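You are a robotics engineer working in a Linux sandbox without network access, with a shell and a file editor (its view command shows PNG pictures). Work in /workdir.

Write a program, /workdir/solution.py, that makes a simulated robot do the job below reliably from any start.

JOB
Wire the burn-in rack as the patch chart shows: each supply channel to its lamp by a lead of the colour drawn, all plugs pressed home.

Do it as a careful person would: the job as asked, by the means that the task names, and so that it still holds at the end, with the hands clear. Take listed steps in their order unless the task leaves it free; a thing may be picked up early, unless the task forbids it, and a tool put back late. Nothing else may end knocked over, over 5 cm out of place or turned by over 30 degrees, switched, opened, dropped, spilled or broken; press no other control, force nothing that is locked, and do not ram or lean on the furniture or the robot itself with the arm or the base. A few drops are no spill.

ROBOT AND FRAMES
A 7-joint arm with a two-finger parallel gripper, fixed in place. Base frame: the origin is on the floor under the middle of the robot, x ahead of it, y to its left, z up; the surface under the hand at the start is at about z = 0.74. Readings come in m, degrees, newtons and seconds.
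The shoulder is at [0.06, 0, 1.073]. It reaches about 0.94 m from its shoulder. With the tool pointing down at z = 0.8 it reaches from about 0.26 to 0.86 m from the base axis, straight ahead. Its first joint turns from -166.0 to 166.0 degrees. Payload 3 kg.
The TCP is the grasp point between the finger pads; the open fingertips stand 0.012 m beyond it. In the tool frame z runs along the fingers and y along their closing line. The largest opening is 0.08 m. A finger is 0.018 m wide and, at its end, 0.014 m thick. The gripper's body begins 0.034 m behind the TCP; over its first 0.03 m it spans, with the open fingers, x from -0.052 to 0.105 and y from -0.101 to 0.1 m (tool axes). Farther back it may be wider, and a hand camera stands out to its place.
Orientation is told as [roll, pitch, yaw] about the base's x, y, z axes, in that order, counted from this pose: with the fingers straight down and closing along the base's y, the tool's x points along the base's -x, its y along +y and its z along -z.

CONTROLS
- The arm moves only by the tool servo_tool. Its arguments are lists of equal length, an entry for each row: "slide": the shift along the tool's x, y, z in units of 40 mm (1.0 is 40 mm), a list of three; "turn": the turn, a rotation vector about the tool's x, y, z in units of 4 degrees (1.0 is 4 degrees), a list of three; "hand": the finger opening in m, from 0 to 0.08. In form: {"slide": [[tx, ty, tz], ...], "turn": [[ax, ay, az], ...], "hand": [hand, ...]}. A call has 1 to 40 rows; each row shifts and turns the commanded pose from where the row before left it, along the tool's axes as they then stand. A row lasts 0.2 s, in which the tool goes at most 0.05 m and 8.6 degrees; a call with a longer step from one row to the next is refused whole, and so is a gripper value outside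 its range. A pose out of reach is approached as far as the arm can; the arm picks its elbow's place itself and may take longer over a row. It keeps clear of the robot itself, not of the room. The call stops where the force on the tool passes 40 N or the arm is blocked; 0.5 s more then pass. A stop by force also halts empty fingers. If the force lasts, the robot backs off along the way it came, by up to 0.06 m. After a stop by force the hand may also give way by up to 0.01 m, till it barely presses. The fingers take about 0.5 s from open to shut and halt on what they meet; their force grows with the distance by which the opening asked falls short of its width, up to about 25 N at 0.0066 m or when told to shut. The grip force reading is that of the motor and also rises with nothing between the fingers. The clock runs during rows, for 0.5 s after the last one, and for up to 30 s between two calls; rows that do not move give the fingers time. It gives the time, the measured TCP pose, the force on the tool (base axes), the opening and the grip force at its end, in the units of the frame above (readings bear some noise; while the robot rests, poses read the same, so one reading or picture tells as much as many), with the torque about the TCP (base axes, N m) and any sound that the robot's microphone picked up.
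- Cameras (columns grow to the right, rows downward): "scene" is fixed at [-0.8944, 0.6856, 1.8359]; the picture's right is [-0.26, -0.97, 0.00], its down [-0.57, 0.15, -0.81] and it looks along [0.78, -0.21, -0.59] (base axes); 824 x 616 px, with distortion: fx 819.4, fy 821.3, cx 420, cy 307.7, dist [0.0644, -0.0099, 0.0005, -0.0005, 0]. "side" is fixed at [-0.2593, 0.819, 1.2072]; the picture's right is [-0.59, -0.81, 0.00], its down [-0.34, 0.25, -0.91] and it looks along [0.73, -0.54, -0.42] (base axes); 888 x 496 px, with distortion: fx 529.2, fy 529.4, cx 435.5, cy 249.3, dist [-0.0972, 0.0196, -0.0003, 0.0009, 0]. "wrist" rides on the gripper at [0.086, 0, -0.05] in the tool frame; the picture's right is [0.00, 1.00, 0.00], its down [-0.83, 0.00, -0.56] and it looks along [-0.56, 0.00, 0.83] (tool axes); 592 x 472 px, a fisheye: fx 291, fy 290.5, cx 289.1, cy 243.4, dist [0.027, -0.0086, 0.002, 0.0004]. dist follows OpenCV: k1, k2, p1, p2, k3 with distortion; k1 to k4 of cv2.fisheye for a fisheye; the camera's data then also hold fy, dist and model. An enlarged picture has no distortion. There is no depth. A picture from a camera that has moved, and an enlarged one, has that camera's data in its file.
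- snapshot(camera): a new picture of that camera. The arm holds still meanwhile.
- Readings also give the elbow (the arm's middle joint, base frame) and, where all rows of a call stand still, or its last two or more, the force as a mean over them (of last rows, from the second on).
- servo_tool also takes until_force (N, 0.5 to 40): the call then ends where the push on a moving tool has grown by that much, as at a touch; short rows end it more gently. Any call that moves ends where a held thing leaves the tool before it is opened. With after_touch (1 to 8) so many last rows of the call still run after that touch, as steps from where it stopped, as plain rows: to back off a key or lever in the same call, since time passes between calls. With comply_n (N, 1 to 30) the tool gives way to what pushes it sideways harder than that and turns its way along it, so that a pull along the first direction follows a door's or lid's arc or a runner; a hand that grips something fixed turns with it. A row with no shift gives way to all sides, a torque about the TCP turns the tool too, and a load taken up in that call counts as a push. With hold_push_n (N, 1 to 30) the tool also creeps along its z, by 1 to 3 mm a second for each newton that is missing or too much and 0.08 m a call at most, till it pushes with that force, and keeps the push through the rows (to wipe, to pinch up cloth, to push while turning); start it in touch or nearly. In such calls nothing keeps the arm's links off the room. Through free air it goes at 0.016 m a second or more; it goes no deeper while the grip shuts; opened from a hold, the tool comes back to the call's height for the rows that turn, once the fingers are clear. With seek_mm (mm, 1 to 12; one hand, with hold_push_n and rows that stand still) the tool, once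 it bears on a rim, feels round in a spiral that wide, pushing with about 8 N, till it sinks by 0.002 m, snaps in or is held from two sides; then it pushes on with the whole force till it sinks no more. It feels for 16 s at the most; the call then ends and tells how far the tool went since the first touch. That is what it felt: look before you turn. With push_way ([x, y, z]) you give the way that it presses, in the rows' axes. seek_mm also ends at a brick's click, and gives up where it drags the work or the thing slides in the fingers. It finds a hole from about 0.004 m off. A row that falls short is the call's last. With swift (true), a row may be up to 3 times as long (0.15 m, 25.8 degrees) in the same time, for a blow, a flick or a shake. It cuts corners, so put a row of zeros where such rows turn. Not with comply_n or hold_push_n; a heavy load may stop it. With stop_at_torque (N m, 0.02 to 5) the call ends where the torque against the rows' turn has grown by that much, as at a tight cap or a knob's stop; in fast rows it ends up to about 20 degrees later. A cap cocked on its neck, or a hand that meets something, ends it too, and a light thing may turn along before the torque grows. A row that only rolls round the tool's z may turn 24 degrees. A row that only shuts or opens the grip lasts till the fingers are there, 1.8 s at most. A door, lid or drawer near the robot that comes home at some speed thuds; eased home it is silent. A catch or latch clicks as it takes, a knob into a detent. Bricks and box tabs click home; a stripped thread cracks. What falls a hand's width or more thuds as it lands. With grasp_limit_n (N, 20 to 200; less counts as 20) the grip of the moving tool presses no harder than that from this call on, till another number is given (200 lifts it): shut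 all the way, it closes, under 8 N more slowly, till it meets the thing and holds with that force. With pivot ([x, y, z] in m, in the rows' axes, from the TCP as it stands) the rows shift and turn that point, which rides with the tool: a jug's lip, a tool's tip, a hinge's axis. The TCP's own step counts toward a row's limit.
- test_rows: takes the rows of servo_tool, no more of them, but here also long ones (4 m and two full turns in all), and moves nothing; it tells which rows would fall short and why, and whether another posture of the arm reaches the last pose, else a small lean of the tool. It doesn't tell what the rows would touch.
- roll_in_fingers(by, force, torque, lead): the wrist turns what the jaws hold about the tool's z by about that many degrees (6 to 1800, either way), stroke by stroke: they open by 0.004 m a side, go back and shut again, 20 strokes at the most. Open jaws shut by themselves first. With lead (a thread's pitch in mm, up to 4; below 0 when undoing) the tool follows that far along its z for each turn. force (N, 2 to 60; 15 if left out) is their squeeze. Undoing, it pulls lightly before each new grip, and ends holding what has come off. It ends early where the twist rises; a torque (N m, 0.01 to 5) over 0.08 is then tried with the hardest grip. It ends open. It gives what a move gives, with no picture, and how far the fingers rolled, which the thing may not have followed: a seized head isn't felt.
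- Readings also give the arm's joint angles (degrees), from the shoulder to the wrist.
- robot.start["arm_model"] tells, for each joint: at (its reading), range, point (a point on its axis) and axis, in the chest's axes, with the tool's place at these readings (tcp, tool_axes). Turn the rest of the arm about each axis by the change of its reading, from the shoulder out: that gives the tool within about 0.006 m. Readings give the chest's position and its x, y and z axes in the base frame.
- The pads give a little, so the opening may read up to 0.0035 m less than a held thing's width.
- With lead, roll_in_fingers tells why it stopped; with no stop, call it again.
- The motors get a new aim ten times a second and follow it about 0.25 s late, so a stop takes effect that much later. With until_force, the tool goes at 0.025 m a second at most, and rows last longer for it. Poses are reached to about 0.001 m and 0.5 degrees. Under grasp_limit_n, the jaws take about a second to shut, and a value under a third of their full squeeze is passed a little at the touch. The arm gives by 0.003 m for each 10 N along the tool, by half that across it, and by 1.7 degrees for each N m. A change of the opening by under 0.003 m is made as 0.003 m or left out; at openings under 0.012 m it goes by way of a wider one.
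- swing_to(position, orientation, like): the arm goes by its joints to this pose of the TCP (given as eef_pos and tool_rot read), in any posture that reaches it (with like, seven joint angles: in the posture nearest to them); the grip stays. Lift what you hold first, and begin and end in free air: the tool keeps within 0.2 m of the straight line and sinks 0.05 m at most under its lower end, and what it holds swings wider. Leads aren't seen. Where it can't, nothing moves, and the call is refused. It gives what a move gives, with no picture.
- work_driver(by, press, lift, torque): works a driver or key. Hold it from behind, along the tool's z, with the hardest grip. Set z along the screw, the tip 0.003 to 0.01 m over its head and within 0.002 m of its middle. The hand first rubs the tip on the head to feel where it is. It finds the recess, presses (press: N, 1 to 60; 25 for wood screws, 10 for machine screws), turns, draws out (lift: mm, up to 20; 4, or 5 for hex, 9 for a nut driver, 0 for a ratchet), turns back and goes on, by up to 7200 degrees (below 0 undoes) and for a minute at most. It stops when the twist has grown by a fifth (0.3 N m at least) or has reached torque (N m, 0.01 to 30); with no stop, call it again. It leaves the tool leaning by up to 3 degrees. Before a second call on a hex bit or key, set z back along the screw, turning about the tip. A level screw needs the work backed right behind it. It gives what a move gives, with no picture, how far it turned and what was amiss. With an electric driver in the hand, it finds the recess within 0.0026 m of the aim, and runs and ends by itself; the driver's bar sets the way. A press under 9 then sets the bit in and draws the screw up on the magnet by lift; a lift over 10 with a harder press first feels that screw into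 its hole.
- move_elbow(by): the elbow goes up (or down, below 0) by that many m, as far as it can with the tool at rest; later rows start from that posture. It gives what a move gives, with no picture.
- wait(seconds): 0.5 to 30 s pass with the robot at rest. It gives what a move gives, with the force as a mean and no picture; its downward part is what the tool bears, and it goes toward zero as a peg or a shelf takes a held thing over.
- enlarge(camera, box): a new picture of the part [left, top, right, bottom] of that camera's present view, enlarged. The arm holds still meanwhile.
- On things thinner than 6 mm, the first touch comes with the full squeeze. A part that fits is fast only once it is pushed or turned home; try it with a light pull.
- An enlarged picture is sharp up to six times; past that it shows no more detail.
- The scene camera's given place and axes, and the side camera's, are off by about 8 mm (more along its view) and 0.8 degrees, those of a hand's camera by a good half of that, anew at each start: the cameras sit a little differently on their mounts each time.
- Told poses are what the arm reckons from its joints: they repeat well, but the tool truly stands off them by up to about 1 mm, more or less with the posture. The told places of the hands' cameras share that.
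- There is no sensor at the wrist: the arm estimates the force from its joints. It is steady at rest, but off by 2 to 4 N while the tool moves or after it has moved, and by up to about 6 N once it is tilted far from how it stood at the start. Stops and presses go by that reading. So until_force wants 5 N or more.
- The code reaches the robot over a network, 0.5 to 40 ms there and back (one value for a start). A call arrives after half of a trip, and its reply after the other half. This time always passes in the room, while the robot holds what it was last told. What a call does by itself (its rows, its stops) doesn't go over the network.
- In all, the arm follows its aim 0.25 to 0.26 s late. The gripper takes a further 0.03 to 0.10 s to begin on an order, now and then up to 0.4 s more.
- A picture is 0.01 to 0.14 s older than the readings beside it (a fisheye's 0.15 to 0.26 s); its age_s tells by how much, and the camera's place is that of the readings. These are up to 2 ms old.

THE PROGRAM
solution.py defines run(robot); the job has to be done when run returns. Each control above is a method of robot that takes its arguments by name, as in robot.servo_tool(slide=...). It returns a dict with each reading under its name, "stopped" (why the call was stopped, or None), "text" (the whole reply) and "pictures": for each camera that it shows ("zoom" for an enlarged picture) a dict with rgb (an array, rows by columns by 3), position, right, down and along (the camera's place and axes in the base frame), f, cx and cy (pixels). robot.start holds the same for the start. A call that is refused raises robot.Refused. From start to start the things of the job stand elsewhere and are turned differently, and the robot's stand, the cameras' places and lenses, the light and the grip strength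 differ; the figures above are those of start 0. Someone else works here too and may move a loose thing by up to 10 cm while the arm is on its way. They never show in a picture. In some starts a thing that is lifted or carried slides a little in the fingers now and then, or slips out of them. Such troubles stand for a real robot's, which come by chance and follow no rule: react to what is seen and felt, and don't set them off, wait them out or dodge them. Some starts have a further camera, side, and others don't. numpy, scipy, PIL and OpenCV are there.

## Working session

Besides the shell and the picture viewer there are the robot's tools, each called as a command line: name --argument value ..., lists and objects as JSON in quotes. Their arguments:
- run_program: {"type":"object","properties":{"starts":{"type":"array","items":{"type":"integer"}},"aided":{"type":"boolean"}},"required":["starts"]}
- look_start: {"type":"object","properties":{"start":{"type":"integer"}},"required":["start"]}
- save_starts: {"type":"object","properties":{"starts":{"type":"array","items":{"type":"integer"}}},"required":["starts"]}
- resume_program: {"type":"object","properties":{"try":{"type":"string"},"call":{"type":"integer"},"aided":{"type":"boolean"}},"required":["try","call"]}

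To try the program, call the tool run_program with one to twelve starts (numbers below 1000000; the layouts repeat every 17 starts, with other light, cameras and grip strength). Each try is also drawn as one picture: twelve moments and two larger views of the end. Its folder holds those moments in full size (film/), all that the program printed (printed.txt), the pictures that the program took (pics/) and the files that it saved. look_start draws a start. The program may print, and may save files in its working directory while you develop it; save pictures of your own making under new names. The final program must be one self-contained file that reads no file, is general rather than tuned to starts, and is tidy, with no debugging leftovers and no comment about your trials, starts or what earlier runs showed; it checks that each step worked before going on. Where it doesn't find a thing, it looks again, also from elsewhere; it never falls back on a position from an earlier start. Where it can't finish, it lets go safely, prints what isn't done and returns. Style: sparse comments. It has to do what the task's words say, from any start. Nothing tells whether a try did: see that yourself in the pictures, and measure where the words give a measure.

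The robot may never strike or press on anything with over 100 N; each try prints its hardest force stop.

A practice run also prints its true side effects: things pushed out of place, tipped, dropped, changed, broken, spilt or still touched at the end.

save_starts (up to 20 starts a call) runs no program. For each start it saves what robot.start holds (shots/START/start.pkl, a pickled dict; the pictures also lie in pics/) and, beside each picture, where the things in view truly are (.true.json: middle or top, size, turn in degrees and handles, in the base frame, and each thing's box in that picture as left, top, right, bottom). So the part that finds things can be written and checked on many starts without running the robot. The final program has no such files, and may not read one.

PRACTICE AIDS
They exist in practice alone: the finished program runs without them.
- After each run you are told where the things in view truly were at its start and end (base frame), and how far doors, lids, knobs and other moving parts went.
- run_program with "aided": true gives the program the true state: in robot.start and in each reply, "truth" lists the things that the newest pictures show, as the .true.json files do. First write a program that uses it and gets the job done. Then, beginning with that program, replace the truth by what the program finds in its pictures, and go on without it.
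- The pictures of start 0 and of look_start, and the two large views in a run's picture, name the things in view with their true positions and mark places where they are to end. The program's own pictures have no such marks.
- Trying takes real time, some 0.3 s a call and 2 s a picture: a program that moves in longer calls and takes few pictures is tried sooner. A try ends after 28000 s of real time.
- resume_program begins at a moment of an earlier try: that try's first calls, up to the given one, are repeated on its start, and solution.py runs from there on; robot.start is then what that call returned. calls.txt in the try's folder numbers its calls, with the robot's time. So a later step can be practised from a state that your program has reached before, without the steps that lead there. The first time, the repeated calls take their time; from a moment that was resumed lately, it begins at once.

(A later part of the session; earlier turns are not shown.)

```bash
cd /workdir; cat src/c_leads.py
```

```text
# Plugs and cables

def ring(along, half, corner):
    angles = np.radians([90 * side + a for side in range(4) for a in (0, 30, 60, 90)])
    sides = np.repeat([[1, 1], [-1, 1], [-1, -1], [1, -1]], 4, axis=0) * (half - corner)
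    return np.column_stack([np.full(16, along), sides + corner * np.column_stack([np.cos(angles), np.sin(angles)])])


BODY = np.vstack([ring(s * x, half, corner) for s in (1, -1) for x, half, corner in ((13, 5.8, 2.0), (11.8, 7, 3.0))])
RELIEF = np.vstack([ring(-NOSE, 4.5, 4.5), ring(TAIL, 3.0, 3.0)])
CABLE_ROOT = np.vstack([ring(TAIL, 3.2, 3.2), ring(TAIL - 15, 5.0, 5.0)])
CORE = np.array(list(itertools.product(np.linspace(-10, 10, 7), (-4, -2, 0, 2, 4), (0,))), float)
NECK = np.array([[x, 0, 0] for x in range(-16, -30, -2)], float)


@dataclass(eq=False)
class Plug:
    colour: str
    centre: np.ndarray
    axes: np.ndarray  # x points along the pin
    score: float = 0.0
    socket: int = None

    @property
    def yaw(self):
        return bearing(self.axes[:, 0])

    @property
    def pitch(self):
        return float(np.degrees(np.arcsin(self.axes[2, 0])))

    def at(self, along):
        return self.centre + along * self.axes[:, 0]

    def place(self, points):
        return self.centre + points @ self.axes.T

    def moved(self, change):
        """Shifted and turned (rotation vector) in its own axes."""
        return replace(self, centre=self.place(change[:3]), axes=self.axes @ turned(np.radians(change[3:])))


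def seated(colour, socket):
    return Plug(colour, SOCKETS[socket] - [NOSE, 0, 0], np.eye(3), socket=socket)


def outline(plug, view):
    """The points of a plug, in its own axes, that make its outline in a view."""
    parts = (BODY, RELIEF, CABLE_ROOT)
    images = [view.project(plug.place(part)).astype(np.float32) for part in parts]
    loops = [cv2.convexHull(uv, returnPoints=False).ravel() for uv in images]
    found = []
    for i, count in ((0, 48), (1, 20)):
        loop = np.append(loops[i], loops[i][0])
        arc = np.append(0, np.cumsum(np.linalg.norm(np.diff(images[i][loop], axis=0), axis=1)))
        both = np.column_stack([np.interp(np.arange(count) * arc[-1] / count, arc, column)
                                for column in np.hstack([parts[i], images[i]])[loop].T])
        others = [images[k][loops[k]] for k in range(3) if k != i]
        found += [row[:3] for row in both if all(cv2.pointPolygonTest(o, tuple(row[3:]), False) < 0 for o in others)]
    return np.array(found).reshape(-1, 3)


def open_outline(plug, view):
    """The part of the outline that nothing of another colour, nor a finger, lies against."""
    points = outline(plug, view)
    places = plug.place(points)
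    free = view.shows(places) & (sample(view.edges(plug.colour)[1], view.project(places)) > 1.5)
    return points[free]


def outline_miss(plug, view, points):
    return sample(view.edges(plug.colour)[0], view.project(points)) * view.pixel_size(points)


def likeness(plug, view):
    """From 0 to 1, how well a view bears the plug out."""
    points = plug.place(open_outline(plug, view))
    if len(points) < 12:
        return 0.0
    inside = view.project(plug.place(np.vstack([CORE, NECK])))
    own = sample(view.tint[plug.colour], inside)
    filled = np.minimum(own + sample(view.other_tints[plug.colour], inside), 1)
    tolerance = 0.5 + 0.5 * view.pixel_size(plug.centre)
    miss = outline_miss(plug, view, points)
    on_edge = np.maximum(np.exp(-(miss / tolerance) ** 2), 0.25 * (miss < 0)).mean()
    return float(on_edge * filled[:len(CORE)].mean() ** 2 * filled[len(CORE):].mean() * min(1.0, 2 * own.mean()))


def fit_plug(guess, views, spread):
    """Move the plug, by about spread (mm and degrees, its own axes), till its outline fits the views."""
    views = [view for view in views if view.shows(guess.at(-NOSE)) and view.shows(guess.at(NOSE))]
    if not views:
        return replace(guess, score=0.0)
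    change, nudges = np.zeros(6), np.vstack([np.zeros(6), np.diag([0.3] * 3 + [1.5] * 3)])
    for scale in (3.0, 2.0, 1.4, 1.0, 0.7, 0.5, 0.5):
        trials = [guess.moved(change + nudge) for nudge in nudges]
        normal = np.diag(1 / np.square(spread))
        pull = -normal @ change
        for view in views:
            points = open_outline(trials[0], view)
            miss = outline_miss(guess, view, np.array([trial.place(points) for trial in trials]))
            slope = (miss[1:] - miss[0]) / nudges.sum(axis=0)[:, None]
            weight = (1 + (miss[0] / scale) ** 2) ** -2 / (0.5 + view.pixel_size(guess.centre)) ** 2
            normal += (slope * weight) @ slope.T
            pull -= (slope * weight) @ miss[0]
        change += np.linalg.solve(normal, pull)
    plug = guess.moved(change)
    scores = [likeness(plug, view) for view in views]
    return replace(plug, score=float(np.average(scores, weights=[v.pixel_size(plug.centre) ** -2 for v in views])))


def fit_loose(guess, views):
    """Fit a plug that most likely lies flat, but may be propped up or hang."""
    plug = fit_plug(guess, views, (8.0, 8.0, 3.0, 10.0, 6.0, 30.0))
    if 0.1 < plug.score < 0.7:
        askew = fit_plug(plug, views, (8.0, 8.0, 8.0, 25.0, 25.0, 30.0))
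        if askew.score > plug.score + 0.05:
            return askew
    return plug


def fit_seated(colour, socket, views):
    """The plug of that colour in a socket, home or half out; None if there is none."""
    home = seated(colour, socket)
    fits = [fit_plug(home, views, (4.0, 0.7, 0.7, 10.0, 3.0, 3.0))]
    if fits[0].score < 0.7:
        half_out = fit_plug(replace(home, centre=home.at(-6)), views, (3.0, 2.5, 2.5, 10.0, 10.0, 10.0))
        fits.append(replace(half_out, score=half_out.score - 0.1))
    dbg2('   seat', colour, SOCKET_NAMES[socket], [(p.centre - home.centre, round(p.score, 2)) for p in fits])  #DBG
    fits = [plug for plug in fits if plug.score > 0.3 and np.linalg.norm((plug.at(TIP) - SOCKETS[socket])[1:]) < 4]
    return max(fits, key=lambda plug: plug.score, default=None)


INSIDE = np.vstack([CORE * 1.2, NECK])
AROUND = np.array([[x, s * 10.5, 0] for x in range(-12, 13, 4) for s in (1, -1)]
                  + [[x, s * 7.5, 0] for x in range(-18, -28, -3) for s in (1, -1)]
                  + [[x, y, 0] for x in (17, 19) for y in (-6, -3, 0, 3, 6)], float)


def plug_guesses(view, colour):
    """Rough poses of whatever is thick enough to be a plug lying on the bench."""
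    x, y = np.mgrid[-400:-10:1.5, -540:540:1.5]
    level = np.stack([x, y, np.full_like(x, HALF_WIDTH)], axis=-1)
    usable = view.shows(level) & (view.pixel_size(level) < 1.7)
    own, other = (view.warp(tint[colour], level) * usable for tint in (view.tint, view.other_tints))
    disc = cv2.getStructuringElement(cv2.MORPH_ELLIPSE, (9, 9)).astype(np.float32)
    own_share, other_share = (cv2.filter2D(image, -1, disc / disc.sum()) for image in (own, other))
    rows, columns = 2 * np.array(np.nonzero(((own_share > 0.35) & (own_share + other_share > 0.7))[::2, ::2]))
    turns = np.array([attitude(yaw) for yaw in range(0, 360, 10)])
    pattern = (np.vstack([INSIDE, AROUND]) @ turns.transpose(0, 2, 1))[..., 1::-1] / 1.5
    uv = np.column_stack([columns, rows])[:, None, None] + pattern
    inside = sample(np.minimum(own + 0.6 * other, 1), uv[..., :len(INSIDE), :]).mean(axis=-1)
    match = inside - 0.5 * sample(own, uv[..., len(INSIDE):, :]).mean(axis=-1)
    return [Plug(colour, level[rows[i], columns[i]], turns[k], score=match[i, k] + 0.1 / view.pixel_size(level[rows[i], columns[i]]))
            for i, k in zip(*np.nonzero(match > 0.6))]


def loose_plugs(views, colour, plugged):
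    """The plugs of a colour that lie on the bench, the clearest first."""
    guesses, found = sorted((g for view in views for g in plug_guesses(view, colour)), key=lambda g: -g.score), []
    for _ in range(16):
        if guesses:
            found.append(fit_loose(guesses[0], views))
            dbg2('   cand', colour, guesses[0].centre, round(guesses[0].yaw), round(guesses[0].score, 2), found[-1].centre, round(found[-1].yaw), round(found[-1].pitch), round(found[-1].score, 2))  #DBG
            tip, good = guesses[0].at(TIP), found[-1].score > 0.7
            guesses = [g for g in guesses if np.linalg.norm(g.at(TIP) - tip) > 9
                       and not (good and np.linalg.norm(g.centre - found[-1].centre) < 11)]
    return distinct(found, plugged, 0.4)


def distinct(found, known, least):
    """The good fits, best first, but none twice and none that is in fact in a socket."""
    kept = []
    for plug in sorted(found, key=lambda p: -p.score):
        if (plug.score > least and (plug.at(TIP)[0] < 0 or plug.centre[2] < 25)
                and all(np.linalg.norm(plug.centre - other.centre) > 11 for other in kept + known)):
            kept.append(plug)
    return kept


STRIDE = CABLE_LENGTH / 60
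BENDS = np.array([b for b in itertools.product((-0.4, -0.24, -0.1, 0, 0.1, 0.24, 0.4), repeat=2) if np.hypot(*b) < 0.45])


def off_cable(points, views, colour):
    """How badly the views deny that a cable of that colour runs through the points."""
    total, weights = np.zeros(len(points)), np.full(len(points), 0.01)
    for view in views:
        uv, size = view.project(points), view.pixel_size(points)
        own, other = (sample(distance, uv) * size for distance in view.edges(colour))
        faint, hidden = 5 - 9 * sample(view.tint[colour], uv), 1.3 + other + 0.1 * np.abs(own)
        miss = np.minimum(np.clip(own + 1.6, 0, np.maximum(faint, 1.6)), hidden)
        weight = view.shows(points) / np.maximum(size, 1.0) ** 4
        total, weights = total + weight * miss**2, weights + weight
    return (total + 0.03) / weights


def trace(plug, views, length, width=250):
    """The likeliest courses of a plug's cable over that length: their points and costs, best first."""
    paths, ways, costs = plug.at(TAIL)[None, None], -plug.axes[None, :, 0], np.zeros(1)
    for _ in range(round(length / STRIDE)):
        side = np.cross(UP, ways) + 1e-6
        side /= np.linalg.norm(side, axis=1, keepdims=True)
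        ways = (ways[:, None] + BENDS @ np.stack([side, np.cross(ways, side)], axis=1)).reshape(-1, 3)
        ways /= np.linalg.norm(ways, axis=1, keepdims=True)
        parents = np.repeat(np.arange(len(paths)), len(BENDS))
        points = paths[parents, -1] + STRIDE * ways
        costs = ((costs[:, None] + 8 * (BENDS**2).sum(axis=1)).ravel() + off_cable(points, views, plug.colour)
                 + np.clip(1.0 - points[:, 2], 0, 2))
        order = np.argsort(costs)[:12 * width]
        cells = np.round(np.hstack([points[order] / (2.5, 2.5, 4), ways[order] * 4])).astype(int)
        keep = order[np.sort(np.unique(cells, axis=0, return_index=True)[1])[:width]]
        paths, ways, costs = np.hstack([paths[parents[keep]], points[keep, None]]), ways[keep], costs[keep]
    return paths, costs


def join(first, second):
    """The cost and course of the best cable made of two traced halves."""
    (a, cost_a), (b, cost_b) = first, second
    way_a, way_b = (a[:, -1] - a[:, -2])[:, None] / STRIDE, (b[:, -2] - b[:, -1]) / STRIDE
    way, gap = (way_a + way_b) / 2, b[:, -1] - a[:, None, -1]
    along = (gap * way).sum(axis=2)
    across = np.linalg.norm(gap - along[..., None] * way, axis=2)
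    total = cost_a[:, None] + cost_b + (along / 6) ** 2 + (across / 3) ** 2 + 6 * ((way_a - way_b) ** 2).sum(axis=2)
    i, j = np.unravel_index(total.argmin(), total.shape)
    return min(total[i, j], 300.0), np.vstack([a[i], b[j, ::-1]])


def pairings(items):
    """All ways to group the items in twos; of an odd number, one stays single."""
    if len(items) < 2:
        yield []
    elif len(items) % 2:
        for single in items:
            yield from pairings([item for item in items if item is not single])
    else:
        for partner in items[1:]:
            for rest in pairings([item for item in items[1:] if item is not partner]):
                yield [(items[0], partner)] + rest


def plugged_in(views, colour):
    def tinted(socket):
        core = seated(colour, socket).place(CORE - [3, 0, 0])
        return max(sample(view.tint[colour], view.project(core)).mean() for view in views) > 0.4

    found = [fit_seated(colour, socket, views) for socket in range(len(SOCKETS)) if tinted(socket)]
    return [plug for plug in found if plug]


def far_end(plug, views):
    """Follow a plug's cable to the plug at its other end, lying or in the air."""
    path = trace(plug, views, CABLE_LENGTH)[0][0]
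    end, way = path[-1], path[-2] - path[-5]
    poses = [(np.append(end[:2], HALF_WIDTH), attitude(bearing(way))),
             (end, attitude(bearing(way), np.degrees(np.arctan2(way[2], np.hypot(*way[:2])))))]
    fits = [fit_loose(Plug(plug.colour, place + ahead * axes[:, 0], axes), views)
            for place, axes in poses for ahead in range(5, 45, 7)]
    dbg2('   far end', end, [(p.centre.round(), round(p.yaw), round(p.pitch), round(p.score, 2)) for p in fits if p.score > 0.2])  #DBG
    return max(fits, key=lambda fit: fit.score)


@dataclass(eq=False)
class Lead:
    ends: list  # its two plugs, the one for the left socket first
    sockets: list  # where they belong
    path: np.ndarray

    @property
    def loose(self):
        return [plug for plug in self.ends if plug.socket is None]

    def lay_at(self, *plugs):
        return all(plug.colour == end.colour and np.linalg.norm(plug.centre - end.centre) < 25
                   for plug, end in zip(plugs, self.ends))


def misplacement(plug, socket):
    if plug.socket is None:
        return np.linalg.norm(plug.centre - SOCKETS[socket]) ** 2 / 100
    return 0.0 if plug.socket == socket else 1e5


def find_leads(views, colour, chart, last_seen):
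    """The leads of a colour, each given to a row of the chart, and whether all of that is beyond doubt."""
    rows = [sorted(row[:2]) for row in chart if row[2] == colour]
    plugged = plugged_in(views, colour)
    plugs = plugged + loose_plugs(views, colour, plugged)
    if len(plugs) < 2 * len(rows):
        plugs += distinct([far_end(plug, views) for plug in plugs], plugs, 0.25)
    plugs = plugs[:max(2 * len(rows), len(plugged))]
    halves = {plug: trace(plug, views, CABLE_LENGTH / 2) for plug in plugs}
    cables = {pair: join(halves[pair[0]], halves[pair[1]]) for pair in itertools.combinations(plugs, 2)}

    def cost(pairing):
        return sum(cables[a, b][0] + 0.02 * np.linalg.norm(a.centre - b.centre)
                   - 30 * any({a.socket, b.socket} == set(row) for row in rows)
                   - 15 * any(lead.lay_at(a, b) or lead.lay_at(b, a) for lead in last_seen) for a, b in pairing)

    best, *others = sorted(pairings(plugs), key=cost)
    dbg('  ', colour, [(SOCKET_NAMES[p.socket] + '%+.1f' % (p.centre[0] + NOSE) if p.socket is not None else '%d,%d,%d/%d' % (*p.centre, p.yaw)) + ' %.2f' % p.score for p in plugs], [round(cost(p)) for p in [best] + others])  #DBG
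    clear = len(plugs) == 2 * len(rows) and all(cost(other) > cost(best) + 15 for other in others)
    if not best:
        return [], clear
    costs = np.array([[[sum(map(misplacement, ends, row)) for ends in (pair, pair[::-1])] for row in rows]
                      for pair in best])
    return [Lead(list(best[i][::1 - 2 * costs[i, j].argmin()]), rows[j], cables[best[i]][1])
            for i, j in zip(*linear_sum_assignment(costs.min(axis=2)))], clear
```

```bash
cd /workdir; cat src/d_hand.py
```

```text
# Taking hold of a lead

FINGER_HALF, FINGER_THICK, FINGER_TIP = 9.0, 14.0, 12.0
OPENING = 26.0
GRIP_AT, LOW_GRIP, HIGH_GRIP = -3.0, 8.5, 12.3  # the TCP along a plug and over its axis
STAND_OFF = 14.0  # from the pin to the panel while the plug is lined up
TRAVEL_Z = 72.0  # the fingertips clear the cables that are plugged in
HAND = np.array([[x, side * y, z] for side in (1, -1) for x, y, z in (
    (-9, 28, 12), (9, 28, 12), (-20, 101, -34), (20, 101, -34), (-33, 101, -55), (33, 101, -55),
    (-52, 25, -58), (105, 25, -40))], float)


@dataclass
class Grasp:
    place: np.ndarray
    axes: np.ndarray
    landing: np.ndarray  # where the fingers come down, to slide from there
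    cost: float
    opening: float = OPENING


def clutter_round(plug, cable, views):
    """Points inside whatever else lies about a plug, and for each whether it is the plug's own cable."""
    grid = np.mgrid[-95:96:2.0, -95:96:2.0, CABLE_RADIUS:62:2.2].reshape(3, -1).T + plug.centre * [1, 1, 0]
    grid = grid[(grid[:, 0] < -2) & (np.abs((grid - plug.centre) @ plug.axes) > (NOSE, HALF_WIDTH, HALF_WIDTH)).any(axis=1)]
    for view in views:
        coloured = np.maximum(view.tint["red"], view.other_tints["red"])
        grid = grid[~view.shows(grid) | (sample(coloured, view.project(grid)) > 0.5)]
    shown = np.array([view.shows(grid) for view in views])
    images = [view.project(grid) for view in views]
    found, own = [], []
    for colour in COLOURS:
        inside = np.array([sample(v.edges(colour)[0], uv) * v.pixel_size(grid) < -0.6 for v, uv in zip(views, images)])
        covered = np.array([sample(v.edges(colour)[1], uv) < 1 for v, uv in zip(views, images)])
        there = (inside | covered | ~shown).all(axis=0) & ((inside & shown).sum(axis=0) >= 2)
        there &= (shown & ~inside).sum(axis=0) <= 1
        if colour == plug.colour:
            there &= ~np.all([on_plug(plug, v, uv) | ~s for v, uv, s in zip(views, images, shown)], axis=0)
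        near = np.linalg.norm((grid[there, None] - cable) / (6.5, 6.5, 8), axis=2).min(axis=1) < 1
        found.append(grid[there])
        own.append(near & (colour == plug.colour))
    return np.vstack(found), np.concatenate(own)


def on_plug(plug, view, uv):
    mask = np.zeros(view.rgb.shape[:2], np.uint8)
    hull = cv2.convexHull(view.project(plug.place(np.vstack([BODY * 1.1, RELIEF]))).round().astype(np.int32))
    return sample(cv2.fillConvexPoly(mask, hull, 1).astype(np.float32), uv) > 0.2


def can_stand(arm, place, axes):
    """Whether the hand keeps off the rack there, and the wrist within its turn."""
    x, _, z = (place + HAND @ axes.T).T
    touches = ((x > -5) & (z < RACK_TOP + 5)) | ((x > LAMP_FRONT - 5) & (z < LAMP_TOP + 5))
    yaw = wrap(bearing(axes[:, 1]) - 90.0)
    wrist = bearing(arm.origin + arm.turn @ place) - bearing(arm.turn[:, 0]) - yaw
    return not touches.any() and abs(yaw) < 115 and -190 < wrist < 108


def best_approach(arm, place, yaw, tilt, top, clutter, opening=OPENING):
    """The way to bring the open fingers to a place that catches the least of other cables between them.

    The fingers come down where the bench is free and slide in, which pushes a cable that is in the way aside.
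    """
    axes, level = hand_axes(yaw, tilt), attitude(yaw)
    if not can_stand(arm, place, axes):
        return Grasp(place, axes, place, np.inf)
    points, own = clutter
    ahead, left, rise = ((points - place) @ level).T
    ahead = ahead + rise * np.tan(np.radians(tilt))
    tips = place[2] - FINGER_TIP * np.cos(np.radians(tilt)) - FINGER_HALF * np.sin(np.radians(tilt))

    def caught(shift, lift=0.0):
        aside = np.abs(left - shift[1]) - opening / 2
        weight = np.where(own, 0.3 * (aside > -3), np.where(aside < FINGER_THICK / 2, 1.0, 0.3))
        inside = np.clip((FINGER_HALF + 5 - np.abs(ahead - shift[0])) / 3, 0, 1) * (aside < FINGER_THICK + 3)
        return (weight * inside)[points[:, 2] + 0.5 > tips + lift].sum()

    best = Grasp(place, axes, place, caught((0, 0)))
    for shift in map(np.array, itertools.product(range(-70, 71, 7), range(-48, 49, 8))):
        lift = max(top + 1.5 - tips, 0.0) if shift[1] else 0.0
        cost = 3 + 0.08 * np.linalg.norm(shift) + 2 * bool(shift[1])
        if cost < best.cost:
            cost += caught(shift, lift) + 0.06 * caught(shift / 2, lift) + caught((0, 0)) - 0.94 * caught((0, 0), lift)
            landing = place + level @ [*shift, 0] + lift * UP
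            if cost < best.cost and can_stand(arm, landing, axes):
                best = Grasp(place, axes, landing, cost)
    return replace(best, opening=opening)


def plug_grasps(arm, plug, clutter, turn=0.0):
    """Ways to take a plug; one that is taken askew turns straight as the fingers close."""
    skews = ((0, OPENING, 0), (13, OPENING, 6), (-13, OPENING, 6), (28, 35.0, 12), (-28, 35.0, 12))
    for (skew, opening, toll), (rise, weak) in itertools.product(skews, ((LOW_GRIP, 0), (HIGH_GRIP, 3))):
        place = plug.at(GRIP_AT)
        place[2] = max(place[2], HALF_WIDTH) + rise
        tilt = np.clip(TILT + plug.pitch, 2, 20) if not turn else 5.0
        top = plug.centre[2] + HALF_WIDTH
        grasp = best_approach(arm, place, plug.yaw + turn + skew, tilt, top, clutter, opening)
        yield replace(grasp, cost=grasp.cost + toll + weak)


def cable_grasps(arm, cable, clutter):
    for i, skew in itertools.product(range(2, len(cable) - 1, 2), (0, 30, -30, 180, 150, -150)):
        place = cable[i].copy()
        place[2] = max(place[2] + 6, FINGER_TIP + 1.7)
        grasp = best_approach(arm, place, bearing(cable[i - 1] - cable[i + 1]) + skew, 0.0, cable[i, 2] + 4, clutter)
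        yield replace(grasp, cost=grasp.cost + 4 + i + 3 * (skew % 180 != 0))


def overhead(place, axes):
    """The point at travelling height from which the fingers go straight along themselves to a place."""
    return place + axes[:, 2] * (TRAVEL_Z - place[2]) / axes[2, 2]


def turn_to(arm, place, axes, **options):
    """Go there without turning the wrist the wrong way round."""
    yaw = wrap(bearing(axes[:, 1]) - 90.0)
    halfway = [((arm.aim + place) / 2, hand_axes((wrap(arm.yaw) + yaw) / 2))] if abs(yaw - wrap(arm.yaw)) > 150 else []
    return arm.follow(halfway + [(place, axes)], **options)


def withdraw(arm):
    """Open a little and rise clear."""
    arm.grip(max(arm.gap + 4, OPENING))
    arm.go(overhead(arm.position, arm.axes) + 10 * UP, step=25)


def feel_to(arm, place, axes):
    """Go there gently; False if something is met well short of it."""
    if not arm.go(place, axes, step=5, until_force=9):
        arm.go(arm.position + 0.7 * UP, axes, rest=0)
    return np.linalg.norm(arm.position - place) < 5


def take_hold(arm, grasp, least, most):
    """Close on the lead; False, with the hand clear again, if the fingers don't hold what was meant."""
    start = overhead(grasp.landing, grasp.axes)
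    if turn_to(arm, start, grasp.axes, opening=grasp.opening):
        stops = map(tuple, (grasp.landing, np.append(grasp.place[:2], grasp.landing[2]), grasp.place))
        if all(feel_to(arm, place, grasp.axes) for place in dict.fromkeys(stops)):
            arm.grip(0)
            if least < arm.gap < most:
                return True
    withdraw(arm)
    return False


def lift_out(arm, grasp, height):
    """Go back the way the fingers slid in, from under any cable, and up."""
    back = grasp.landing + 3 * UP
    return arm.follow([(place, grasp.axes) for place in (grasp.place + 3 * UP, back, np.append(back[:2], height))],
                      step=15, rest=0)


def in_hand(arm, plug):
    """The plug in the tool's frame, squared up between the pads."""
    centre, (x, _, z) = (plug.centre - arm.position) @ arm.axes, plug.axes[:, 0] @ arm.axes
    along = np.array([x, 0, z]) / np.hypot(x, z)
    return replace(plug, centre=centre * [1, 0, 1], axes=np.column_stack([along, [0, 1, 0], np.cross(along, [0, 1, 0])]))


def in_room(arm, held):
    return replace(held, centre=arm.position + arm.axes @ held.centre, axes=arm.axes @ held.axes)


def measure_held(arm, held):
    """See where the plug now sits between the pads; None if it isn't there."""
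    expected, place, axes = in_room(arm, held), arm.position, arm.axes
    view = arm.look_closely(expected.place(np.vstack([BODY, RELIEF])), 40)

    def behind_pads(points):
        x, y, _ = np.moveaxis((points - place) @ axes, -1, 0)
        return (np.abs(y) > 5.3) & (x < FINGER_HALF - 2)

    view.hidden = behind_pads
    fits = []
    for ahead, (up, dip) in itertools.product((0, 5, -5, 10), ((0, 0), (-3, 0), (3, 0), (0, 15), (0, -15))):
        guess = expected.moved(np.array([ahead, 0, up, 0, dip, 0], float))
        fits.append(fit_plug(guess, [view], (2.0, 0.5, 3.0, 1.5, 6.0, 1.5)))
        if fits[-1].score > 0.76:
            break
    plug = max(fits, key=lambda p: p.score)
    dbg('   held', held.centre, '->', (plug.centre - place) @ axes, 'pitch %.1f -> %.1f' % (expected.pitch, plug.pitch), [round(f.score, 2) for f in fits], truth_near(arm, plug))  #DBG
    return in_hand(arm, plug) if plug.score > 0.4 else None


# Plugging in

def facing(held, socket, depth):
    """The tool's pose that has the held plug's tip that deep in a socket."""
    lean = np.degrees(np.arcsin(held.axes[2, 0]))
    axes = hand_axes(0, np.clip(lean, TILT - 3, TILT + 14))
    return SOCKETS[socket] + [depth, 0, 0] - axes @ held.at(TIP), axes


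def sits_well(held):
    """Whether a plug so held can go home, straight and with the fingers off the panel."""
    lean = np.degrees(np.arcsin(held.axes[2, 0]))
    corner = ([-FINGER_HALF, 0, FINGER_TIP] - held.centre) @ held.axes
    return TILT - 10 < lean < TILT + 20 and 0 < corner[0] < NOSE - 0.5 and corner[2] < 5


def press_home(arm, held, socket):
    """Push the plug, its pin in the socket, till it snaps in; whether it was heard to."""
    snapped = False
    for past in (5.5, 8.0):
        arm.go(*facing(held, socket, TIP - NOSE + past), step=1.5, rest=3)
        snapped = "snap" in arm.heard
        if snapped or arm.force[0] < -28:
            break
    arm.go(arm.aim + [0.25 * min(arm.force[0] + 3, 0), 0, 0])
    return snapped


def plug_in(arm, held, socket):
    """Put the held plug into a socket; False if it is still outside."""
    for miss in ((0, 0), (0, 0), (0, 1.5), (0, -1.5), (1.5, 0), (-1.5, 0)):
        arm.go(*facing(held, socket, -STAND_OFF), step=15, rest=3)
        held = measure_held(arm, held) if arm.gap > 11 else None
        if held is None or not sits_well(held):
            return False
        offset = np.array([0, *miss])
        place, axes = facing(held, socket, -3)
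        arm.go(place + offset, axes, step=5)
        if np.linalg.norm(arm.position - place - offset) > 0.8:
            arm.go(place + offset, axes)
        arm.go(facing(held, socket, 6)[0] + offset, axes, step=2, until_force=22)
        depth = in_room(arm, held).at(TIP)[0]
        dbg('   depth %.1f' % depth, 'F', arm.force)  #DBG
        if "snap" in arm.heard:
            return True
        if depth > 2.5 or (depth > 1 and arm.force[0] > -13):
            if press_home(arm, held, socket) or in_room(arm, held).at(TIP)[0] > 6:
                return True
    arm.go(*facing(held, socket, -STAND_OFF), step=15)
    return False


def grip_seated(arm, plug):
    """Take hold of a plug that is in a socket; the plug in the tool's frame, or None."""
    axes = hand_axes(0, TILT)
    place = np.array([plug.at(GRIP_AT - 2)[0], SOCKET_Y[plug.socket], SOCKET_Z + LOW_GRIP])
    arm.go(place + [-40, 0, 60], axes, opening=OPENING)
    if take_hold(arm, Grasp(place, axes, place, 0.0), 12, 15.5):
        return in_hand(arm, replace(plug, centre=np.append(plug.centre[0], SOCKETS[plug.socket, 1:]), axes=np.eye(3)))
    return None
```

```bash
cd /workdir; cat src/e_job.py
```

```text
# The job

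OVERVIEW = [(-115, y, 270) for y in (220, 0, -220)]
SECOND_LOOK = [(-170, 330, 220), (-95, 200, 210), (-200, 70, 200), (-95, 0, 210), (-200, -70, 200),
               (-95, -200, 210), (-170, -330, 220)]
MOST_STEPS, MOST_TRIES = 60, 9
PROUD_FROM_AFAR, PROUD = 3.0, 1.1  # a plug that is seen to stand out farther is not home


def wired_path(sockets):
    """About how a lead hangs and lies between two sockets."""
    t = np.linspace(0, 1, 60)[:, None]
    a, b = SOCKETS[sockets] + [TAIL - NOSE, 0, 0]
    curves = [(1 - t) ** 2 * (1 + 2 * t) * a + t**2 * (3 - 2 * t) * b - 3 * t * (1 - t) * [bulge, 0, 0]
              for bulge in range(50, 300, 5)]
    return min(curves, key=lambda c: abs(np.linalg.norm(np.diff(c, axis=0), axis=1).sum() - 0.97 * CABLE_LENGTH))


def crowding(path, place):
    return np.exp(-(np.linalg.norm((path - place)[:, :2], axis=1) / 24) ** 2).sum()


def clasps(path, lead):
    """How often a loose lead would be wound round one that is wired along that path."""
    loop = np.vstack([path[0] + [100, 0, 0], path, path[-1] + [100, 0, 0]])[:, :2].astype(np.float32)
    ends, sockets = ([cv2.pointPolygonTest(loop, tuple(place[:2]), False) > 0 for place in places]
                     for places in ([plug.centre for plug in lead.ends], SOCKETS[lead.sockets]))
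    return np.not_equal(ends, sockets).sum() if ends[0] != ends[1] else 0


def next_lead(leads):
    """The lead to wire first, so that few cables come to lie over waiting plugs or to be wound round another."""
    paths = {lead: wired_path(lead.sockets) for lead in leads}
    cost = {(a, b): sum(crowding(paths[a], plug.centre) for plug in b.loose)
            + 0.3 * sum(crowding(b.path, plug.centre) for plug in a.loose)
            + clasps(paths[a], b) * (np.ptp(SOCKET_Y[b.sockets]) / 170) ** 2
            for a, b in itertools.permutations(leads, 2)}
    return min(itertools.permutations(leads), key=lambda order: sum(map(cost.get, itertools.combinations(order, 2))))[0]


def next_end(lead):
    """The end to plug in next, with its socket: first one that goes away from the other, the shorter way."""
    def cost(end):
        plug, socket = lead.ends[end], lead.sockets[end]
        outward = (SOCKET_Y[socket] - plug.centre[1]) * (1 - 2 * end)
        return np.inf if plug.socket is not None else outward if outward > -15 else 500 - outward

    end = min((0, 1), key=cost)
    return lead.ends[end], lead.sockets[end]


def free_place(plug, lead, leads):
    """A spot near the plug where it can be taken up again without hindrance."""
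    others = np.vstack([other.path for other in leads if other is not lead] + [[[0, 0, 0]]])
    partner = next(end for end in lead.ends if end is not plug)

    def cost(place):
        span = np.linalg.norm(place - partner.centre)
        return (crowding(others, place) + crowding(others, place - [25, 0, 0]) + max(span - 250, 70 - span, 0) / 10
                + np.linalg.norm(place - plug.centre) / 60 + max(-150 - place[0], abs(place[1]) - 380, 0) / 40)

    return min((np.array([x, plug.centre[1] + y, HALF_WIDTH]) for x in range(-220, -99, 15)
                for y in range(-120, 121, 15)), key=cost)


class Job:
    def __init__(self, robot):
        self.arm = Arm(robot)
        self.chart, self.leads, self.proud = [], [], PROUD_FROM_AFAR
        self.tries, self.misses = Counter(), Counter()

    def run(self):
        self.chart = find_rack(self.arm)
        for _ in range(MOST_STEPS):
            self.take_stock()
            if self.step():
                continue
            if self.undone():
                self.take_stock(thorough=True)
            self.check_seats()
            if not self.step():
                return
        self.take_stock(thorough=True)
        self.check_seats()

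    def look_over(self, places):
        arm = self.arm
        return [arm.look_from(place, hand_axes(0, -15)) for place in places[::1 if arm.position[1] > 0 else -1]]

    def take_stock(self, thorough=False):
        """Find all leads anew, with more pictures where the first leave a doubt."""
        self.rise()
        views = self.look_over(OVERVIEW)
        self.arm.untwist()
        dbg('STOCK', self.arm.robot.n)  #DBG
        found = [] if thorough else [find_leads(views, colour, self.chart, self.leads) for colour in COLOURS]
        if thorough or not all(clear for _, clear in found):
            views += self.look_over(SECOND_LOOK)
            dbg('STOCK', self.arm.robot.n, 'thorough')  #DBG
            found = [find_leads(views, colour, self.chart, self.leads) for colour in COLOURS]
        self.leads, self.proud = [lead for leads, _ in found for lead in leads], PROUD_FROM_AFAR

    def check_seats(self):
        """Measure from close above how far the plugs stand out of their sockets."""
        for group in np.arange(len(SOCKETS)).reshape(-1, 3):
            self.arm.go((40, 0.9 * SOCKET_Y[group].mean(), 165), hand_axes(0), rest=3)
            view = self.arm.look_closely(np.vstack([SOCKETS[group], SOCKETS[group] - [50, 0, 0]]), 25)
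            for lead in self.leads:
                lead.ends = [plug.socket in group and fit_seated(plug.colour, plug.socket, [view]) or plug
                             for plug in lead.ends]
        self.proud = PROUD
        dbg('SEATS', self.arm.robot.n, sorted('%s%+.1f %.2f' % (SOCKET_NAMES[p.socket], p.at(NOSE)[0], p.score) for lead in self.leads for p in lead.ends if p.socket is not None))  #DBG

    def rise(self):
        x, y, z = self.arm.position
        if z < 140:
            turn_to(self.arm, np.array([min(x, -70), y, 150]), hand_axes(0, 5), rest=0)

    def is_home(self, plug, socket):
        return plug.socket == socket and plug.at(NOSE)[0] > -self.proud

    def undone(self):
        done = [lead.sockets for lead in self.leads if all(map(self.is_home, lead.ends, lead.sockets))]
        return [row for row in self.chart if sorted(row[:2]) not in done]

    def step(self):
        """Do the next thing that is wanted; False if nothing more can be tried."""
        ends = [(lead, plug, socket) for lead in self.leads for plug, socket in zip(lead.ends, lead.sockets)]
        for lead, plug, socket in ends:
            if plug.socket is not None and not self.is_home(plug, socket) and self.tries[plug.socket] < MOST_TRIES:
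                self.tries[plug.socket] += 1
                if plug.socket == socket:
                    self.press_again(plug)
                else:
                    self.unplug(plug, lead)
                return True
        taken = [plug.socket for _, plug, _ in ends]
        waiting = [lead for lead in self.leads if lead.loose
                   and next_end(lead)[1] not in taken and self.tries[next_end(lead)[1]] < MOST_TRIES]
        if not waiting:
            return False
        fresh = [lead for lead in waiting if self.tries[next_end(lead)[1]] < 5] or waiting
        lead = next_lead([lead for lead in fresh if len(lead.loose) == 1] or fresh)
        self.connect(lead, *next_end(lead))
        return True

    def inspect(self, plug):
        """Look at a loose plug from four sides; it, the start of its cable and the clutter, or None."""
        arm = self.arm
        x, y, _ = plug.centre
        side = 70 * np.sign(arm.position[1] - y)
        stands = [((min(x + 85, 40), y, 160), 0), ((min(x + 35, -30), y + side, 140), 0),
                  ((min(x + 35, -30), y - side, 140), 0), ((min(x, -45), y, TRAVEL_Z + 8), 6)]
        views = [arm.look_from(place, hand_axes(0, tilt)) for place, tilt in stands]
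        seen = fit_loose(plug, views)
        dbg('  inspect', arm.robot.n, seen.centre, 'yaw %.0f pitch %.0f' % (seen.yaw, seen.pitch), [round(likeness(seen, v), 2) for v in views], truth_near(arm, seen))  #DBG
        if seen.score < 0.3 or likeness(seen, views[-1]) < 0.15:
            return None
        cable = trace(seen, views, 90)[0][0]
        return seen, cable, clutter_round(seen, cable, views)

    def connect(self, lead, plug, socket):
        arm = self.arm
        self.tries[socket] += 1
        dbg('CONNECT', plug.colour, plug.centre, SOCKET_NAMES[socket], 'try', self.tries[socket])  #DBG
        found = self.inspect(plug)
        if not found:
            return
        seen, cable, clutter = found
        grasp = min(plug_grasps(arm, seen, clutter), key=lambda g: g.cost)
        dbg('  grasp', grasp.place, 'slide', grasp.landing - grasp.place, 'cost %.1f' % grasp.cost, 'clutter', len(clutter[0]))  #DBG
        if grasp.cost > 20 + 10 * self.tries[socket] or self.misses[socket] >= 2:
            self.misses[socket] = 0
            self.lay_aside(seen, cable, clutter, free_place(plug, lead, self.leads))
            return
        self.misses[socket] += 1
        if take_hold(arm, grasp, 12, 15.5):
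            held = in_hand(arm, seen)
            if lift_out(arm, grasp, TRAVEL_Z) and self.carry(held, socket) and plug_in(arm, held, socket):
                dbg('  OUTCOME home')  #DBG
                lead.ends[lead.ends.index(plug)] = seated(plug.colour, socket)
                withdraw(arm)
            else:
                dbg('  OUTCOME out')  #DBG
                self.put_down(free_place(plug, lead, self.leads))

    def carry(self, held, socket):
        arm = self.arm
        place, axes = facing(held, socket, -STAND_OFF)
        x, y, _ = arm.aim
        stops = [(min(x, -70), y, TRAVEL_Z), (-70, place[1], TRAVEL_Z), (place[0], place[1], TRAVEL_Z)]
        return arm.follow([(stop, axes) for stop in stops], step=25, swing=6)

    def put_down(self, place):
        """Lay whatever the fingers still hold on the bench."""
        arm = self.arm
        if arm.gap > 2:
            axes = hand_axes(0, TILT)
            arm.follow([((min(arm.aim[0], -50), arm.aim[1], TRAVEL_Z), axes), (np.append(place[:2], TRAVEL_Z), axes)], step=25)
            arm.go(place + (HIGH_GRIP + 2) * UP, step=5, until_force=8)
        withdraw(arm)

    def lay_aside(self, plug, cable, clutter, goal):
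        """Bring a plug that can't be taken as it lies to a free place, pointing at the rack."""
        arm = self.arm
        grasps = [*plug_grasps(arm, plug, clutter, 180.0), *cable_grasps(arm, cable, clutter)]
        grasp = min(grasps, key=lambda g: g.cost)
        dbg('  ASIDE', grasp.place - plug.centre, 'yaw %.0f' % (bearing(grasp.axes[:, 1]) - 90), 'slide', grasp.landing - grasp.place, 'cost %.1f' % grasp.cost, 'to', goal)  #DBG
        if grasp.cost == np.inf or not take_hold(arm, grasp, 2, 24):
            return
        yaw = wrap(bearing(grasp.axes[:, 1]) - 90.0)
        for share in np.linspace(1, 0, 11):
            turn = attitude(-share * np.clip(plug.yaw, -140, 140))
            place, axes = goal + turn @ (grasp.place - plug.centre), turn @ grasp.axes
            if abs(yaw - share * plug.yaw) < 115 and can_stand(arm, place, axes):
                place[2] = grasp.place[2] + 2
                arm.follow([(grasp.place + 8 * UP, grasp.axes), (place + 6 * UP, axes), (place, axes)],
                           step=5, swing=3, until_force=10)
                break
        withdraw(arm)

    def press_again(self, plug):
        """Press home a plug that stands proud."""
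        arm = self.arm
        dbg('PRESS', SOCKET_NAMES[plug.socket], plug.centre)  #DBG
        held = grip_seated(arm, plug)
        if held:
            press_home(arm, held, plug.socket)
            withdraw(arm)

    def unplug(self, plug, lead):
        arm = self.arm
        dbg('UNPLUG', SOCKET_NAMES[plug.socket], plug.centre)  #DBG
        held = grip_seated(arm, plug)
        if held:
            if arm.go(arm.aim - [25, 0, 0], step=2):
                self.put_down(free_place(plug, lead, self.leads))
            else:
                withdraw(arm)


def run(robot):
    robot = Spy(robot)  #DBG
    job = Job(robot)
    try:
        job.run()
    except (Stuck, robot.Refused) as reason:
        print(f"Stopped: {reason}")
        if job.arm.opening == 0:
            job.put_down(job.arm.position * [0, 1, 0] + [-130, 0, HALF_WIDTH])
    job.rise()
    for channel, lamp, colour in job.undone():
        print(f"Not done: channel {SOCKET_NAMES[channel]} to lamp {SOCKET_NAMES[lamp]} ({colour})")
    print('steps', sum(job.tries.values()), 'time', job.arm.reply['time_s'], 'undone', len(job.undone()))  #DBG
```

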